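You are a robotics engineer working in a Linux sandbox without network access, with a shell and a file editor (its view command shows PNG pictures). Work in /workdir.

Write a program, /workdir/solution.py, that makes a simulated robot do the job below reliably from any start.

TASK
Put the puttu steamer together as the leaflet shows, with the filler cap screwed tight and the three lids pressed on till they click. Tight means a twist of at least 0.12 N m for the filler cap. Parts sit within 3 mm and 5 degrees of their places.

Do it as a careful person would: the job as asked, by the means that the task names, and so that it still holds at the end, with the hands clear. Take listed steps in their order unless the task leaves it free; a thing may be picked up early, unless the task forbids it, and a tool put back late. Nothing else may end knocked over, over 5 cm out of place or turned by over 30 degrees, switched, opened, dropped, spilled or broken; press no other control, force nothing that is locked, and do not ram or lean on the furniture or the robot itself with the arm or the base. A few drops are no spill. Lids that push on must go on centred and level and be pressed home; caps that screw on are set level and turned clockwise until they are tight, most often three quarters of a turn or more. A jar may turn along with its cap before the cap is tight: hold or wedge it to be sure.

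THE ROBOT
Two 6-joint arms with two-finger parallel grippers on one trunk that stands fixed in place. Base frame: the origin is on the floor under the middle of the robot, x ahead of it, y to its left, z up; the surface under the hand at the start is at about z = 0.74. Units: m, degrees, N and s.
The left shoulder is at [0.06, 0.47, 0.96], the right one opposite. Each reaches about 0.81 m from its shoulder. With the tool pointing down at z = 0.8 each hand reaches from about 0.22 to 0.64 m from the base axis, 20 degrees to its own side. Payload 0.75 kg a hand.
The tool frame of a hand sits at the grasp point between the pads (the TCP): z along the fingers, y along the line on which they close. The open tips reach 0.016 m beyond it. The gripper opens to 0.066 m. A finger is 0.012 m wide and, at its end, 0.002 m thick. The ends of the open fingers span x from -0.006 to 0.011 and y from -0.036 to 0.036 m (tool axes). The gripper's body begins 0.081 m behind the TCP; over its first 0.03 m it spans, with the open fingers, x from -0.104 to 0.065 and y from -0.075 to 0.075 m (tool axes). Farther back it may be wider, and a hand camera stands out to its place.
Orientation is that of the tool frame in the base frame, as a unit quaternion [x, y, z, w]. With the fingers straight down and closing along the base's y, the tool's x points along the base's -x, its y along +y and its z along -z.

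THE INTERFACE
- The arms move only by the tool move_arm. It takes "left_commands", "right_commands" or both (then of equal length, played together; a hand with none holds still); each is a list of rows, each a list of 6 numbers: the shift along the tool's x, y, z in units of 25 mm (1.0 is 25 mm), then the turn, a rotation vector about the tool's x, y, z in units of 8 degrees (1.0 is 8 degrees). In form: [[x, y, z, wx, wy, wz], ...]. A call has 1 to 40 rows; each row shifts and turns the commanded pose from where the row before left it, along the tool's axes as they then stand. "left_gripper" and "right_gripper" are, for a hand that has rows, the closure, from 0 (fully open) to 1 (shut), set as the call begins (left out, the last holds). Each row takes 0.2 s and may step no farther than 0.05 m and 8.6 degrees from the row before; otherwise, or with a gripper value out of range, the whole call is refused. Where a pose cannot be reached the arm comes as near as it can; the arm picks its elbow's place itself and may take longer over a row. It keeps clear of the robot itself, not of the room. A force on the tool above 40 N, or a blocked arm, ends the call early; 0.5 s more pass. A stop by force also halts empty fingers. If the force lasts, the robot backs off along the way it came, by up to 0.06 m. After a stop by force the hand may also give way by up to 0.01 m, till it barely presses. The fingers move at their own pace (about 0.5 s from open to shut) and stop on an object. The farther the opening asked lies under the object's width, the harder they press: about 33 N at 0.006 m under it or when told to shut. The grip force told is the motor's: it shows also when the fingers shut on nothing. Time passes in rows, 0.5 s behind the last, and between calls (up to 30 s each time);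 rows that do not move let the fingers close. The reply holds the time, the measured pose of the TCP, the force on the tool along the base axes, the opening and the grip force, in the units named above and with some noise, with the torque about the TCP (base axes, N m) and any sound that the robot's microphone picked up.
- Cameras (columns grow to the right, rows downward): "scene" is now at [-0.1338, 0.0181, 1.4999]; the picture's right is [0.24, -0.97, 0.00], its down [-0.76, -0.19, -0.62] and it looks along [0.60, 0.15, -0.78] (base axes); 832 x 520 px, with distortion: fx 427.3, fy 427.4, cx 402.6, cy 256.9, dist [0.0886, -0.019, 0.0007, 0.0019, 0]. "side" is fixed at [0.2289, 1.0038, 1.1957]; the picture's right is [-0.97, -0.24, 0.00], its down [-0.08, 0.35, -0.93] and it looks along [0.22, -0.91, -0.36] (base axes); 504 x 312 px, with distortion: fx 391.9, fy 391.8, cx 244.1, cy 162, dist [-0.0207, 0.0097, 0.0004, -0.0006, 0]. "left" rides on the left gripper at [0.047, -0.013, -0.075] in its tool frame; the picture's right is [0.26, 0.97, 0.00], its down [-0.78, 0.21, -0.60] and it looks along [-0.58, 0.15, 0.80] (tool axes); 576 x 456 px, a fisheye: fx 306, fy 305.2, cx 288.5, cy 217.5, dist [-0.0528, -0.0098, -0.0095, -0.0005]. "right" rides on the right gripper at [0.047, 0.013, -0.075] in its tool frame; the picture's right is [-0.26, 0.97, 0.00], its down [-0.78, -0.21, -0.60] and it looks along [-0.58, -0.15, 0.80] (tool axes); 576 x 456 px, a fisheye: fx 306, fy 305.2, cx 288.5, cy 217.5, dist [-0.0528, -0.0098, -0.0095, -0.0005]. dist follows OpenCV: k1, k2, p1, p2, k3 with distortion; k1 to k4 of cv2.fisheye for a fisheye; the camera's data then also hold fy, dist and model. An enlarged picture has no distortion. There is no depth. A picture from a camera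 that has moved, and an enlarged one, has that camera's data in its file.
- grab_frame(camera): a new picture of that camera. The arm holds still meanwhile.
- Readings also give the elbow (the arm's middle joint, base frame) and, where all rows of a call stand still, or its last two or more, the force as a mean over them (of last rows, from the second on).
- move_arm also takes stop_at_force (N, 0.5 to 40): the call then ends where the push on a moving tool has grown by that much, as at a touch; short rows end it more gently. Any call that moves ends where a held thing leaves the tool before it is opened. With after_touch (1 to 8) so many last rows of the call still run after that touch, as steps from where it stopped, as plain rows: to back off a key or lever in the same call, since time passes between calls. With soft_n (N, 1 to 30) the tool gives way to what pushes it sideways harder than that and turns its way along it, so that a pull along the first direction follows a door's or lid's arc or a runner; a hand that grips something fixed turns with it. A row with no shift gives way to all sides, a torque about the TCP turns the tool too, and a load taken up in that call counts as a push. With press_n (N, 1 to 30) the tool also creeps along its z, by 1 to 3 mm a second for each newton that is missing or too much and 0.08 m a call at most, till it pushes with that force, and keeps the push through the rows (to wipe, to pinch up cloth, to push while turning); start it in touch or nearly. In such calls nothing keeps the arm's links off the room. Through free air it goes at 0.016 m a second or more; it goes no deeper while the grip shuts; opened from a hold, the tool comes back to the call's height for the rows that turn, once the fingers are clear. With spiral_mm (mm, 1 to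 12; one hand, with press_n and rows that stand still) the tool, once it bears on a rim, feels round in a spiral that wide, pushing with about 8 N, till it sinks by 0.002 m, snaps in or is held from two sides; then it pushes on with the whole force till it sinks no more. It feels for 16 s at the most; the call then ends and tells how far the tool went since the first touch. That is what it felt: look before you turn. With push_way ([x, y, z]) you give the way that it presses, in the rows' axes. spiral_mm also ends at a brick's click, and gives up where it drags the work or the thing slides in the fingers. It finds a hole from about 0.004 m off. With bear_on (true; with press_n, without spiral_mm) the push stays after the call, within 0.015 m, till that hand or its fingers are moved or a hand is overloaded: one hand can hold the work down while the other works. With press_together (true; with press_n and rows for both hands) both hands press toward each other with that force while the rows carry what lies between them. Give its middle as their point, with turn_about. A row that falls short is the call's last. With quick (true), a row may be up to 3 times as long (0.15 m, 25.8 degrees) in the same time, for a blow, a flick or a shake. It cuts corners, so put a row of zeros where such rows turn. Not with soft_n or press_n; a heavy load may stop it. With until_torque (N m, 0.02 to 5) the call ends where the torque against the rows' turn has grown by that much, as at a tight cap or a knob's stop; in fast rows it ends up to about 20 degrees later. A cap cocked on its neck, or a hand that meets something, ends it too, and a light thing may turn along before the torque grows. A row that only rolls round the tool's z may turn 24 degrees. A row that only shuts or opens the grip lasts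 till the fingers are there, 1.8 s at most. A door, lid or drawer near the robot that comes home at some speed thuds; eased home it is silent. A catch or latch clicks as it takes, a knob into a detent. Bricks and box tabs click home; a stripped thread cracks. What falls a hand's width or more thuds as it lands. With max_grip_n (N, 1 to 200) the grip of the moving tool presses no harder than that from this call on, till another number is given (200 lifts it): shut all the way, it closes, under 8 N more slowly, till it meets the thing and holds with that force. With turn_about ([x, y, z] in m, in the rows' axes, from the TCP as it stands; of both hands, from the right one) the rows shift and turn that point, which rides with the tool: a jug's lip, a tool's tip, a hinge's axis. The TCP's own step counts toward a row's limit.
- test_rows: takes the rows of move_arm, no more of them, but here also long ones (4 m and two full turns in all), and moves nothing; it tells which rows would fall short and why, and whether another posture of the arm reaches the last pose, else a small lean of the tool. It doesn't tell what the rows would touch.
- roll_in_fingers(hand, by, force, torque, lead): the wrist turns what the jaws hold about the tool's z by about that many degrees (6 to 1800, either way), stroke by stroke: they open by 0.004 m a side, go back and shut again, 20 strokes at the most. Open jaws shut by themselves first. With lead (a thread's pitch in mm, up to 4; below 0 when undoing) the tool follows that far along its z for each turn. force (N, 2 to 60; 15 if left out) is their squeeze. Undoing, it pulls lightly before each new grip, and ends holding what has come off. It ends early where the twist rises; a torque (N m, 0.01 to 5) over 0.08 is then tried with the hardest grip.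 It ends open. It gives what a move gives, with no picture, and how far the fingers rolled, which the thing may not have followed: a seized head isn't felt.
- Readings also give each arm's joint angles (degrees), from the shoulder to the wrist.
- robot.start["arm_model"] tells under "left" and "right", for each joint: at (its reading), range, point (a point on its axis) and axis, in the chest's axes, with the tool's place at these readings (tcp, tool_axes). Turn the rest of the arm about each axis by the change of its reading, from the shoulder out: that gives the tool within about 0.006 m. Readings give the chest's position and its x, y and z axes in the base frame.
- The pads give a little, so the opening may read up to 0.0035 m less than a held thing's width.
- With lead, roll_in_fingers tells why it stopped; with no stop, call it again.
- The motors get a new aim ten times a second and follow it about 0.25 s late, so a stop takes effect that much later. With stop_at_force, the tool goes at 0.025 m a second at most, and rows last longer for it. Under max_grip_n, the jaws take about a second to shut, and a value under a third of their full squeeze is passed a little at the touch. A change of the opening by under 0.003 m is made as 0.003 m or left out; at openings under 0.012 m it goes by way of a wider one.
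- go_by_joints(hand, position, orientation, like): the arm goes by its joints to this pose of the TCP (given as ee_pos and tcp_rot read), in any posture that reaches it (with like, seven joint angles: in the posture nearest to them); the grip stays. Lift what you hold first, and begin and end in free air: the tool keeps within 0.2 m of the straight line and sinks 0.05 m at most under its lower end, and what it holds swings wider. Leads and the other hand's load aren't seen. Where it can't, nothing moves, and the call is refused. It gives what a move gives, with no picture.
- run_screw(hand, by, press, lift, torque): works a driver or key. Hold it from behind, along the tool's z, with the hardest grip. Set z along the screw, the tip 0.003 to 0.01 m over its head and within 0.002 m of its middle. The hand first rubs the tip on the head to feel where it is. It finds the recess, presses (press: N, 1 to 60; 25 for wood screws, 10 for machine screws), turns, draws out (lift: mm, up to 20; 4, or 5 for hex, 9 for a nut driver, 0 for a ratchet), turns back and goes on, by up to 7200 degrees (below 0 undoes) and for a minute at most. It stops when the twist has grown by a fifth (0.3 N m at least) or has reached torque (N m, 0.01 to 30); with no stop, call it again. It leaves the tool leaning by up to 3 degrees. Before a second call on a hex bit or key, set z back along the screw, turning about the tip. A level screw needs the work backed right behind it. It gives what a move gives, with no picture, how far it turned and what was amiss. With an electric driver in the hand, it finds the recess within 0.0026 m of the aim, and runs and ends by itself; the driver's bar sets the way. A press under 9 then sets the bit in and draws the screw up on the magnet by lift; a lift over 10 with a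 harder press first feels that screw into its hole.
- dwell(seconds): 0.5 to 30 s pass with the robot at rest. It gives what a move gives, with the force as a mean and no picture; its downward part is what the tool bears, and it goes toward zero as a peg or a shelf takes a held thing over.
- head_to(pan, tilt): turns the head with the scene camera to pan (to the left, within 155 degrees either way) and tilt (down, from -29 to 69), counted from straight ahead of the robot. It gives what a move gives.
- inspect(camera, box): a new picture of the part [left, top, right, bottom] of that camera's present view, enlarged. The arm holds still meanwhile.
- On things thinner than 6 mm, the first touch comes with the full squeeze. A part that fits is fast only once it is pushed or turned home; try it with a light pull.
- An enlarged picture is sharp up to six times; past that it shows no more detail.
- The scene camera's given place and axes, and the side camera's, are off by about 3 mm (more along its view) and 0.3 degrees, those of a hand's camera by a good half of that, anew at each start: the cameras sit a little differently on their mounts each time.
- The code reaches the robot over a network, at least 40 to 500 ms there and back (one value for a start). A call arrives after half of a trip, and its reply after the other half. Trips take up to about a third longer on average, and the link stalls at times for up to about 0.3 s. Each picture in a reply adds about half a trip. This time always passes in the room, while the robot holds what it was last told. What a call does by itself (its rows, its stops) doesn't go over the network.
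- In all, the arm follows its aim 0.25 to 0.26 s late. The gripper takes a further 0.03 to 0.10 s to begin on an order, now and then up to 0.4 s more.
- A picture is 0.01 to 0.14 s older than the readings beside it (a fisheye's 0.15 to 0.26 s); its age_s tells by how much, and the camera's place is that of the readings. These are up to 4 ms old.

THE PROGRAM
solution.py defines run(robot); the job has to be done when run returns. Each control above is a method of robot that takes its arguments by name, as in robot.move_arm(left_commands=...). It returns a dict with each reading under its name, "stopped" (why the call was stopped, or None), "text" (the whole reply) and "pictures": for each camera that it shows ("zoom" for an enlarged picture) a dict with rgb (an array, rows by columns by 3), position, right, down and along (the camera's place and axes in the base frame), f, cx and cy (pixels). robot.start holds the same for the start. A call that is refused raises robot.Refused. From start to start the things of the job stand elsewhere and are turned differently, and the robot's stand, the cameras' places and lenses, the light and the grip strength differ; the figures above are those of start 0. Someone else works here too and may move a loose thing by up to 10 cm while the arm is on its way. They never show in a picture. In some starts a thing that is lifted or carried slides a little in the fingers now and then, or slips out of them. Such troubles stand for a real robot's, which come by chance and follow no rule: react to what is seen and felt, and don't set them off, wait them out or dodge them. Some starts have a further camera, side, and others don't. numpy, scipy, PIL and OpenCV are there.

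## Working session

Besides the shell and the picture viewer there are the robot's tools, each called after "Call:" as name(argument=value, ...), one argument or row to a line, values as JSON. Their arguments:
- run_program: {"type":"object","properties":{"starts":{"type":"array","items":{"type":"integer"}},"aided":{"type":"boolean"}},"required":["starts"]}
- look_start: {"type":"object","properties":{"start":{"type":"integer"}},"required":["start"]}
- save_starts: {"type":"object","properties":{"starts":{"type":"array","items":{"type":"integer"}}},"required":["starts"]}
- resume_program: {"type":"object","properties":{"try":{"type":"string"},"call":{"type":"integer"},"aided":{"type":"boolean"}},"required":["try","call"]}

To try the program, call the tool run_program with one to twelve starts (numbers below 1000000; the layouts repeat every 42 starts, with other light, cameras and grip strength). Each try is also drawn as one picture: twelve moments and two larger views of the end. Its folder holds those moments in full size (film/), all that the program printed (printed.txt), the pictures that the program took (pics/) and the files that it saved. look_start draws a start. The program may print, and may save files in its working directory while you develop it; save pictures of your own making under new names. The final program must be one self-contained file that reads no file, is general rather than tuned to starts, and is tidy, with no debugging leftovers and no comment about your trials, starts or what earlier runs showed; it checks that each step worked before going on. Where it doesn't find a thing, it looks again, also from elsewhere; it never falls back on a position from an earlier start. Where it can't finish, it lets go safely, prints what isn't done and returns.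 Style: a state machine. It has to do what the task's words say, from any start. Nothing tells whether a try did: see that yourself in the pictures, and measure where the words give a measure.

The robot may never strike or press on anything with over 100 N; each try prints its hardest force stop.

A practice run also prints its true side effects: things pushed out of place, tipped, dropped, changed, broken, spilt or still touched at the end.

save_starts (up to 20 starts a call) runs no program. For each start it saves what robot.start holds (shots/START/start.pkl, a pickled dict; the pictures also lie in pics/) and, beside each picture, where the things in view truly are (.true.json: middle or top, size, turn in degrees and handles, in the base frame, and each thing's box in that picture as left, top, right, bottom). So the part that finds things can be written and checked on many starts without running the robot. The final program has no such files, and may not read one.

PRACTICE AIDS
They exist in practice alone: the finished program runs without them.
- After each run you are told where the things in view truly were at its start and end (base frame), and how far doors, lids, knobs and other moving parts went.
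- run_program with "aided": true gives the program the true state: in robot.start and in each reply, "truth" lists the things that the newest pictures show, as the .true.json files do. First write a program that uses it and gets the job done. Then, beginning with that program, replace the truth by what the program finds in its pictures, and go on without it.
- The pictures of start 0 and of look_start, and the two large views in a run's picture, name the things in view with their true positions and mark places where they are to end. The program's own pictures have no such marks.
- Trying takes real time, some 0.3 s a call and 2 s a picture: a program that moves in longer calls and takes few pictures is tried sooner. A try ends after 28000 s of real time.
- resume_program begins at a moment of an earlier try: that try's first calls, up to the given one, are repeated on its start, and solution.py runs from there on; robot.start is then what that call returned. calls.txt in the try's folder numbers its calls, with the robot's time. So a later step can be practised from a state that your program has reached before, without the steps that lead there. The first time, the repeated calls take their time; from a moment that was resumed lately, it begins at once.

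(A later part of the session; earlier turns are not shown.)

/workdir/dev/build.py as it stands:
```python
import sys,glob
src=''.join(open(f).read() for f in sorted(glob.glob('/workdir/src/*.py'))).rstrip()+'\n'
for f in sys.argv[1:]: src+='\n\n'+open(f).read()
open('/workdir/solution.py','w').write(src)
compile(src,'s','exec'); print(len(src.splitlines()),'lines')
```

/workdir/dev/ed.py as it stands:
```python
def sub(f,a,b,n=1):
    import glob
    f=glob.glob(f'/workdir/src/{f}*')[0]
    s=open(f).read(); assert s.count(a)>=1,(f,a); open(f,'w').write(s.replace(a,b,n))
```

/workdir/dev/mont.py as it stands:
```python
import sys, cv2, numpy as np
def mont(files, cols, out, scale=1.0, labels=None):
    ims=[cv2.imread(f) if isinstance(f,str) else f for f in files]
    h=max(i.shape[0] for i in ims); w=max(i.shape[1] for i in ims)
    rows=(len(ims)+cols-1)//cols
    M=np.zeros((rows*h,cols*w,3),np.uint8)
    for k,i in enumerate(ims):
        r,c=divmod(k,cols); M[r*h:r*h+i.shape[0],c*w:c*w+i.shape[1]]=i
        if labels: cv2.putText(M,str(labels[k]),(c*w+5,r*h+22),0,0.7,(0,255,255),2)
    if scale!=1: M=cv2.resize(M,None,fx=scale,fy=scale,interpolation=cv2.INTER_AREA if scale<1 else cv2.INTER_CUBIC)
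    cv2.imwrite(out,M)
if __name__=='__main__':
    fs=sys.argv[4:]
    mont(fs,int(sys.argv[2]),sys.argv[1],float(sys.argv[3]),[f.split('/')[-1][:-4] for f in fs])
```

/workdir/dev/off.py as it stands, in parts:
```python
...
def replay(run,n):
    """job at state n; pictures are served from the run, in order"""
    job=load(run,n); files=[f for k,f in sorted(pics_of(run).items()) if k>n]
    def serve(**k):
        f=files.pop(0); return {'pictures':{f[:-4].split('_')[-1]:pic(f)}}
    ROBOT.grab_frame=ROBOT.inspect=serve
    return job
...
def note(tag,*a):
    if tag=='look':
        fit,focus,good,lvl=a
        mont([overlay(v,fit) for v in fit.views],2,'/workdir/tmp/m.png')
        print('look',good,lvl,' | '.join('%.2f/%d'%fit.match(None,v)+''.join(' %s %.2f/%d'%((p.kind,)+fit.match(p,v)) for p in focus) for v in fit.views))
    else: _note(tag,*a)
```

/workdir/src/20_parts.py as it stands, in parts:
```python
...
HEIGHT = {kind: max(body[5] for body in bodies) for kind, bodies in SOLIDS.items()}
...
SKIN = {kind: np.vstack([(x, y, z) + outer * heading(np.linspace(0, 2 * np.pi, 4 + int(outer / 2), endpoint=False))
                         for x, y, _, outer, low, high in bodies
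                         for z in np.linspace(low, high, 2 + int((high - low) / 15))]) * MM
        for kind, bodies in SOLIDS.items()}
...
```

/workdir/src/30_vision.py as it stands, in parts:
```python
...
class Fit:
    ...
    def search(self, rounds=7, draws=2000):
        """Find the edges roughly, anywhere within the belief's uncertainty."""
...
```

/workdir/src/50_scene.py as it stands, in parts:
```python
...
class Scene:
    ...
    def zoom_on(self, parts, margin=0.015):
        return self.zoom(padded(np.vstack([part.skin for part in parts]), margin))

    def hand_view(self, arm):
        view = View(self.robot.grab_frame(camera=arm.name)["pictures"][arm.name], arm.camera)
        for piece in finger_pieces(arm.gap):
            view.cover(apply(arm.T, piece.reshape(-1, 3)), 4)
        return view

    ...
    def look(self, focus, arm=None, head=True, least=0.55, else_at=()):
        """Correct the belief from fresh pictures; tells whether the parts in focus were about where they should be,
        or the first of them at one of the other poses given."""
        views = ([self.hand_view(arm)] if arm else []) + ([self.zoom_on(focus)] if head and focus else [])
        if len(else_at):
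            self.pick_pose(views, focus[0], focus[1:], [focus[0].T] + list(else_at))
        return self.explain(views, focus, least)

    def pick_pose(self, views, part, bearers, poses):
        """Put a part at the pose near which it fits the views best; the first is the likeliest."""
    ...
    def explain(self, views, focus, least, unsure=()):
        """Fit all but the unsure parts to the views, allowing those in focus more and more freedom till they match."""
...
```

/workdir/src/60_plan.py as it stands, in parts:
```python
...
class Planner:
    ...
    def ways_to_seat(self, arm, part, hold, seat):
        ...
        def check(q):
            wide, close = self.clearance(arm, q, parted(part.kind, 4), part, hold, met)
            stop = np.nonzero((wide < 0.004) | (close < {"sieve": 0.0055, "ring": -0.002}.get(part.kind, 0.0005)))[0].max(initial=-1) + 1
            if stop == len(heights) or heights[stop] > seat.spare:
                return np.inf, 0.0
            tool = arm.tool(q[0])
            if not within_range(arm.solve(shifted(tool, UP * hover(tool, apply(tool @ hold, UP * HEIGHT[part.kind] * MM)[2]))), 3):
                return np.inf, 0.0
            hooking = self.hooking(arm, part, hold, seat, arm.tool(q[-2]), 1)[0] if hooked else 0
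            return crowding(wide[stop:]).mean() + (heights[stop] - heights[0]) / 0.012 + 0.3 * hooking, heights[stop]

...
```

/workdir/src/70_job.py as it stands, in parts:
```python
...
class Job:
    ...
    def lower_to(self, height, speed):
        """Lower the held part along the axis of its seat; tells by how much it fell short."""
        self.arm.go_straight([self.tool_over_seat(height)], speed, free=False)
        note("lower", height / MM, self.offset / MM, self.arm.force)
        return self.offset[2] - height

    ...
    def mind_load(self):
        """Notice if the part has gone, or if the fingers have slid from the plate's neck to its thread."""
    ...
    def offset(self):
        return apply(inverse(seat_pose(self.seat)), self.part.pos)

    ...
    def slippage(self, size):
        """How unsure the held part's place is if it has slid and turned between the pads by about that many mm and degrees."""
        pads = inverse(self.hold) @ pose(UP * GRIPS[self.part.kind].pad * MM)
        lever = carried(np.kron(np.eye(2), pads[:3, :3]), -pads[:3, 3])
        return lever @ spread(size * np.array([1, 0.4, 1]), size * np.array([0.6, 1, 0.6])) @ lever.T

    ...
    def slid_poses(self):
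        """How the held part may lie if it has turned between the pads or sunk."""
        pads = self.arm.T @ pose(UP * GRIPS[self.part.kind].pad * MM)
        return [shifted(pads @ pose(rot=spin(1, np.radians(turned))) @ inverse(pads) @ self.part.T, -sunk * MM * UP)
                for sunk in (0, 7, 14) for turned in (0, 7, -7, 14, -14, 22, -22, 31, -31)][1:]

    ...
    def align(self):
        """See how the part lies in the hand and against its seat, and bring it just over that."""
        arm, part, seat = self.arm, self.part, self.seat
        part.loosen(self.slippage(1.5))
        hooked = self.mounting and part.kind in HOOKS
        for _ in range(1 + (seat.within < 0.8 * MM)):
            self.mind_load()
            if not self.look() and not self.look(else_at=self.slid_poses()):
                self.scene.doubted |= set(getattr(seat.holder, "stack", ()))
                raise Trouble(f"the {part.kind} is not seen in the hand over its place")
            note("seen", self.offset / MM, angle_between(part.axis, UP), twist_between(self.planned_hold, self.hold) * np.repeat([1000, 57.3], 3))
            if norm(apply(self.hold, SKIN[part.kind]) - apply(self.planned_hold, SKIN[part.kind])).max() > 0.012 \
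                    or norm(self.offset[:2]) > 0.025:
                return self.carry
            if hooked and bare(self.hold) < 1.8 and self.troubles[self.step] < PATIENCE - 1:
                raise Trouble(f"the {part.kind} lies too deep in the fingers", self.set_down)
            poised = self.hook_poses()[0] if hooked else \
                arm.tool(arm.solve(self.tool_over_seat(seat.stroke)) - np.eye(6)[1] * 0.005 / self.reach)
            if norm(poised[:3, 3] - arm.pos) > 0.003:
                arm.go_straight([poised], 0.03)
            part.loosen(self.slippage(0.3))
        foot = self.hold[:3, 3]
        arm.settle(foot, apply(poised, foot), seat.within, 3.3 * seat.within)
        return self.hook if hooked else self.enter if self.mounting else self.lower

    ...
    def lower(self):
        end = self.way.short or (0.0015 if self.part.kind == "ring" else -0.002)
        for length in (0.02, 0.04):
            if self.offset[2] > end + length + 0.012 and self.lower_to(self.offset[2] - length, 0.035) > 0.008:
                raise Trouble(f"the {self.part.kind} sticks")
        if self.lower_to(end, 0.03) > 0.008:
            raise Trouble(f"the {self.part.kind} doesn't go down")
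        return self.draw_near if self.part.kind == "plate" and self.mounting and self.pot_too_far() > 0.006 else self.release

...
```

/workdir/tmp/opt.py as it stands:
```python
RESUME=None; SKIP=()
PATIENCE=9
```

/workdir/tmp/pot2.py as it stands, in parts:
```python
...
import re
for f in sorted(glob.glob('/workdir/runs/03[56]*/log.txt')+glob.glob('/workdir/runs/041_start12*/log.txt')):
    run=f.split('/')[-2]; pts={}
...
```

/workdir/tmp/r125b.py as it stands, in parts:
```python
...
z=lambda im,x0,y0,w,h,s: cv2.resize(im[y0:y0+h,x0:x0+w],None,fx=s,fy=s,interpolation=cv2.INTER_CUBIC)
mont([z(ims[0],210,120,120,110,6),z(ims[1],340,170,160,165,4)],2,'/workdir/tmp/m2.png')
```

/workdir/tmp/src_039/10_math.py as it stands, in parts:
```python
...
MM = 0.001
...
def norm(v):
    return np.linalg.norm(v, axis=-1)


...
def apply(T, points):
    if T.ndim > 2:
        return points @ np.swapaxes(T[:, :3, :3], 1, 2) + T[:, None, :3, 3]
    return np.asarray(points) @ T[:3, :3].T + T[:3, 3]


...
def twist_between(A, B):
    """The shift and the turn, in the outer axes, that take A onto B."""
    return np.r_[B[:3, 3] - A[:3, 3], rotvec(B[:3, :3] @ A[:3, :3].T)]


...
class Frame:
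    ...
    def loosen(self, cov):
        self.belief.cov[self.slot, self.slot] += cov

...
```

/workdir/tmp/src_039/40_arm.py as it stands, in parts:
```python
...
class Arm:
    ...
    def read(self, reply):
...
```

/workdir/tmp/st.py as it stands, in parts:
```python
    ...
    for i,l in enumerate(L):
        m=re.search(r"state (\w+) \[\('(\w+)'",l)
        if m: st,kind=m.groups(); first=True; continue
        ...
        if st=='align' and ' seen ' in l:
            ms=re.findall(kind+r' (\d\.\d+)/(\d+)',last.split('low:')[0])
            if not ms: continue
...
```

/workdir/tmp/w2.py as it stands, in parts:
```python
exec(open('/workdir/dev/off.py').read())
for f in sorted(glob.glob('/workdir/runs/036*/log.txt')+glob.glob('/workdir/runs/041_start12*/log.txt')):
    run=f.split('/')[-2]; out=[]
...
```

```bash
cd /workdir; cat > tmp/e.py <<'E'
exec(open('/workdir/dev/ed.py').read())
sub('60','''{"sieve": 0.0055, "ring": -0.002}''','''{"sieve": 0.006, "ring": -0.002}''')
sub('70','''        for _ in range(1 + (seat.within < 0.8 * MM)):
            self.mind_load()
            if not self.look() and not self.look(else_at=self.slid_poses()):
''','''        for looks in range(3):
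            self.mind_load()
            before = apply(self.hold, SKIN[part.kind])
            if not self.look(least=0.86 if HEIGHT[part.kind] > 45 else 0.55) and not self.look(else_at=self.slid_poses()):
''')
sub('70','''            if norm(apply(self.hold, SKIN[part.kind]) - apply(self.planned_hold, SKIN[part.kind])).max() > 0.012 \\
                    or norm(self.offset[:2]) > 0.025:
                return self.carry
''','''            now = apply(self.hold, SKIN[part.kind])
            if norm(now - apply(self.planned_hold, SKIN[part.kind])).max() > 0.012 or norm(self.offset[:2]) > 0.025:
                return self.carry
''')
sub('70','''            part.loosen(self.slippage(0.3))
        foot''','''            slid = norm(now - before).max() > 0.005
            part.loosen(self.slippage(1.5 if slid else 0.3))
            if not slid and (looks or part.kind != "cap"):
                break
        foot''')
sub('70','''for sunk in (0, 7, 14) for turned in (0, 7, -7, 14, -14, 22, -22, 31, -31)][1:]''','''for turned in (0, 7, -7, 14, -14, 22, -22, 31, -31) for sunk in (0, 6, 12, 18)][1:]''')
sub('70','''self.lower_to(self.offset[2] - length, 0.035) > 0.008:''','''self.lower_to(self.offset[2] - length, 0.035) > 0.0055:''')
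E
python3 tmp/e.py; cat > tmp/r3.py <<'E'
exec(open('/workdir/dev/off.py').read())
run,n=sys.argv[1],int(sys.argv[2])
job=replay(run,n); sc=job.scene; part=job.part; arm=job.arm
part.loosen(job.slippage(1.5))
focus=[part,job.seat.holder]
views=[sc.hand_view(arm),sc.zoom_on(focus)]
def rep(): print(np.round(job.offset/MM,1), np.round(twist_between(job.planned_hold, job.hold) * np.repeat([1000, 57.3], 3),1))
ok=sc.explain(views,focus,0.86); rep()
if not ok:
    sc.pick_pose(views,part,focus[1:],[part.T]+job.slid_poses()); print(sc.explain(views,focus,0.55)); rep()
for k in range(2):
    part.loosen(job.slippage(1.5)); ok=sc.explain(views,focus,0.86); rep()
m=cv2.imread('/workdir/tmp/m.png'); a=m[:456,:576]; b=m[:,832:]
z=lambda im,x0,y0,w,h,s: cv2.resize(im[y0:y0+h,x0:x0+w],None,fx=s,fy=s,interpolation=cv2.INTER_CUBIC)
mont([z(a,210,120,120,110,6),z(b,340,170,160,165,4)],2,'/workdir/tmp/m2.png')
E
python3 tmp/r3.py 041_start125 386
```

```text
look False 0 0.86/544 sieve 0.67/44 tube 0.50/6 | 0.95/1293 sieve 0.85/78 tube 0.96/165
look False 1 0.86/545 sieve 0.58/43 tube 0.43/7 | 0.95/1291 sieve 0.85/78 tube 0.97/163
look False 3 0.87/543 sieve 0.67/43 tube 0.50/6 | 0.95/1290 sieve 0.84/78 tube 0.96/163
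[ -0.5  -0.6 162.9] [ 0.  0.  0. -0.  0. -0.]
look True 0 0.89/494 tube 0.00/0 | 0.96/1223 tube 0.93/170
pose sieve 0.7079646017699118 122
pose sieve 0.766109785202864 131
pose sieve 0.915782907049282 125
pose sieve 0.9426751592356684 123
look True 0 0.88/542 sieve 0.83/42 tube 0.71/7 | 0.97/1296 sieve 1.00/81 tube 0.96/163
True
[  5.2   0.4 147.3] [-2.9 -0.3 16.6  0.2  2.8  0.1]
look True 0 0.89/543 sieve 0.83/42 tube 0.86/7 | 0.97/1297 sieve 1.00/81 tube 0.96/163
[  5.1   0.4 147.5] [-2.9 -0.3 16.5  0.2  2.8  0.1]
look True 0 0.89/542 sieve 0.83/42 tube 1.00/7 | 0.97/1296 sieve 1.00/81 tube 0.97/163
[  5.1   0.4 147.5] [-2.9 -0.3 16.5  0.2  2.8  0.1]
```

View /workdir/tmp/m2.png

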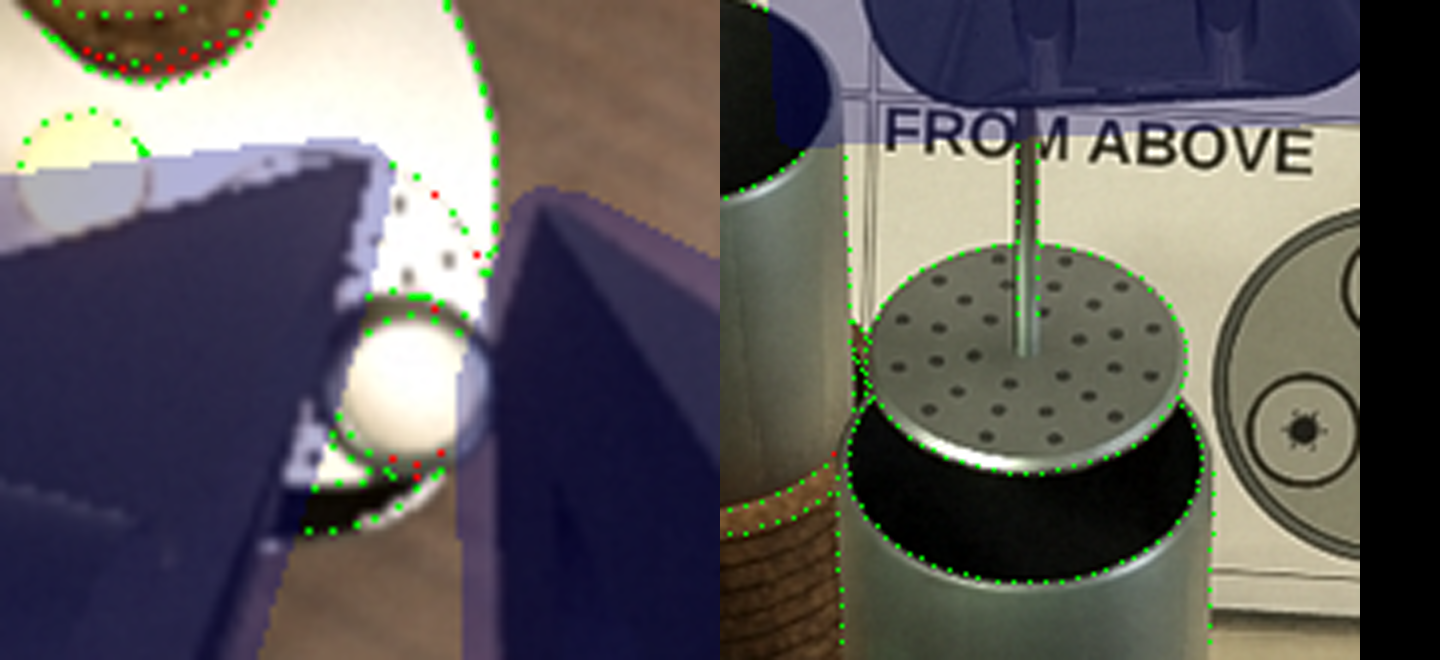

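```bash
cd /workdir; cat > tmp/r4.py <<'E'
exec(open('/workdir/dev/off.py').read())
import re
def note(*a): pass
cases=[]
for f in sorted(glob.glob('/workdir/runs/03[56]*/log.txt')+glob.glob('/workdir/runs/041_start12*/log.txt')):
    L=open(f).read().split('\n'); st=None
    for l in L:
        m=re.search(r"state (\w+) \[\('(\w+)'",l)
        if m: st,kind=m.groups(); n=int(l.split()[0]); continue
        if st=='align' and ' look ' in l: last=l
        if st=='align' and ' seen ' in l and kind in('tube','sleeve','sieve'):
            ms=re.findall(kind+r' (\d\.\d+)/(\d+)',last.split('low:')[0])
            if not ms: continue
            tot=sum(int(b) for a,b in ms); mm=sum(float(a)*int(b) for a,b in ms)/max(tot,1)
            if mm<0.87: cases.append((f.split('/')[-2],n,kind,mm,l))
print(len(cases))
for run,n,kind,mm,l in cases:
    t=time.time()
    job=replay(run,n); sc=job.scene; part=job.part; arm=job.arm
    part.loosen(job.slippage(1.5))
    focus=[part]+[job.seat.holder]*job.mounting
    views=[sc.hand_view(arm),sc.zoom_on(focus)]
    ok=sc.explain(views,focus,0.86); ok2=None
    if not ok:
        sc.pick_pose(views,part,focus[1:],[part.T]+job.slid_poses()); ok2=sc.explain(views,focus,0.55)
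    print(run,n,kind,'%.2f'%mm,ok,ok2,np.round(job.offset/MM,1),'was',re.findall(r'\[[^\]]*\]',l)[0],'%.0fs'%(time.time()-t),flush=True)
E
python3 tmp/r4.py
```

```text
29
035_start89 372 sleeve 0.83 True None [  0.6  -1.8 128.1] was [  0.56  -1.81 128.14] 3s
035_start89 458 sleeve 0.85 True None [ -0.8   1.1 121.4] was [ -1.37   0.53 121.47] 3s
035_start92 326 tube 0.85 True None [-1.2 -0.4  3.1] was [-1.24 -0.45  3.13] 2s
035_start94 416 sleeve 0.86 True None [  1.9   0.3 123.7] was [  1.95   0.28 123.68] 4s
035_start96 280 sleeve 0.86 True None [ -0.6   0.7 122.6] was [ -0.61   0.67 122.62] 3s
035_start97 419 sieve 0.87 True None [  1.9   1.  154.8] was [  1.93   0.98 154.77] 4s
035_start98 300 sleeve 0.85 True None [ -0.4   1.7 120. ] was [ -0.39   1.7  120.02] 3s
035_start99 286 sleeve 0.85 True None [  1.2   0.  125.4] was [  1.24   0.02 125.41] 3s
035_start99 325 sleeve 0.81 False True [  0.5  -1.4 123. ] was [  0.37  -1.37 122.79] 10s
036_start100 311 sleeve 0.83 False True [  0.5   0.1 129.4] was [  0.34  -0.03 129.24] 6s
036_start100 356 sleeve 0.86 True None [  0.5  -0.9 132.4] was [  0.51  -0.87 132.42] 4s
036_start101 247 tube 0.87 True None [-1.7  2.3 39.6] was [-1.67  2.3  39.57] 1s
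036_start103 291 sleeve 0.80 False True [  0.5   0.  128.1] was [  0.45   0.13 127.29] 7s
036_start103 357 sleeve 0.85 True None [  0.3   1.8 133.7] was [  0.34   1.83 133.68] 4s
036_start107 258 tube 0.79 True None [-0.7 -0.2 28.2] was [-0.75 -0.23 28.23] 2s
036_start107 358 sleeve 0.86 True None [  1.   -1.9 132.6] was [  0.96  -1.89 132.57] 3s
036_start109 294 sleeve 0.87 True None [  1.6   1.2 133.7] was [  1.62   1.24 133.73] 3s
036_start109 358 sleeve 0.86 True None [  1.1  -2.  132.2] was [  1.11  -1.99 132.2 ] 1s
036_start117 424 sieve 0.85 False True [  2.6   0.7 161.7] was [  2.63   0.68 161.8 ] 5s
036_start92 274 sleeve 0.85 False True [  0.9  -0.7 134.2] was [  1.31  -0.74 133.64] 5s
036_start93 278 sleeve 0.85 True None [  0.9  -1.2 131.6] was [  0.88  -1.24 131.58] 3s
041_start120 419 sleeve 0.87 True None [  2.2   0.9 132.8] was [  2.22   0.94 132.85] 1s
041_start122 293 sleeve 0.87 True None [  1.9   0.4 131.4] was [  1.87   0.38 131.43] 3s
041_start122 316 sleeve 0.86 True None [ -0.3   0.9 133. ] was [ -0.25   0.92 133.05] 3s
041_start123 424 sleeve 0.77 False True [  1.1   1.5 134.2] was [  1.14   1.5  134.14] 10s
041_start123 439 sleeve 0.82 False True [ -2.9   0.9 133.6] was [ -2.89   0.91 133.53] 8s
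041_start125 278 sleeve 0.84 False True [  2.2   0.1 132. ] was [  1.28   0.04 131.22] 8s
041_start125 302 sleeve 0.85 True None [  0.3   0.8 133.6] was [  0.3    0.81 133.61] 4s
041_start125 386 sieve 0.78 False True [  5.2   0.4 147.3] was [ -6.56  -0.78 159.22] 5s
```

```bash
cd /workdir
cat dev/b.sh; dev/b.sh "PATIENCE=9"; grep -c "drop" solution.py; grep -n "def drop\|DROP" solution.py | head; python3 -c "import ast;ast.parse(open('solution.py').read())"; cp -r src tmp/src_042
```

```text
#!/bin/bash
# usage: b.sh 'RESUME=...' ['SKIP=...'] [extra files]
cd /workdir; printf 'RESUME=None; SKIP=()\n%s\n' "$1" > tmp/opt.py; shift; python3 dev/build.py dev/tail.py "$@" tmp/opt.py
2186 lines
6
```

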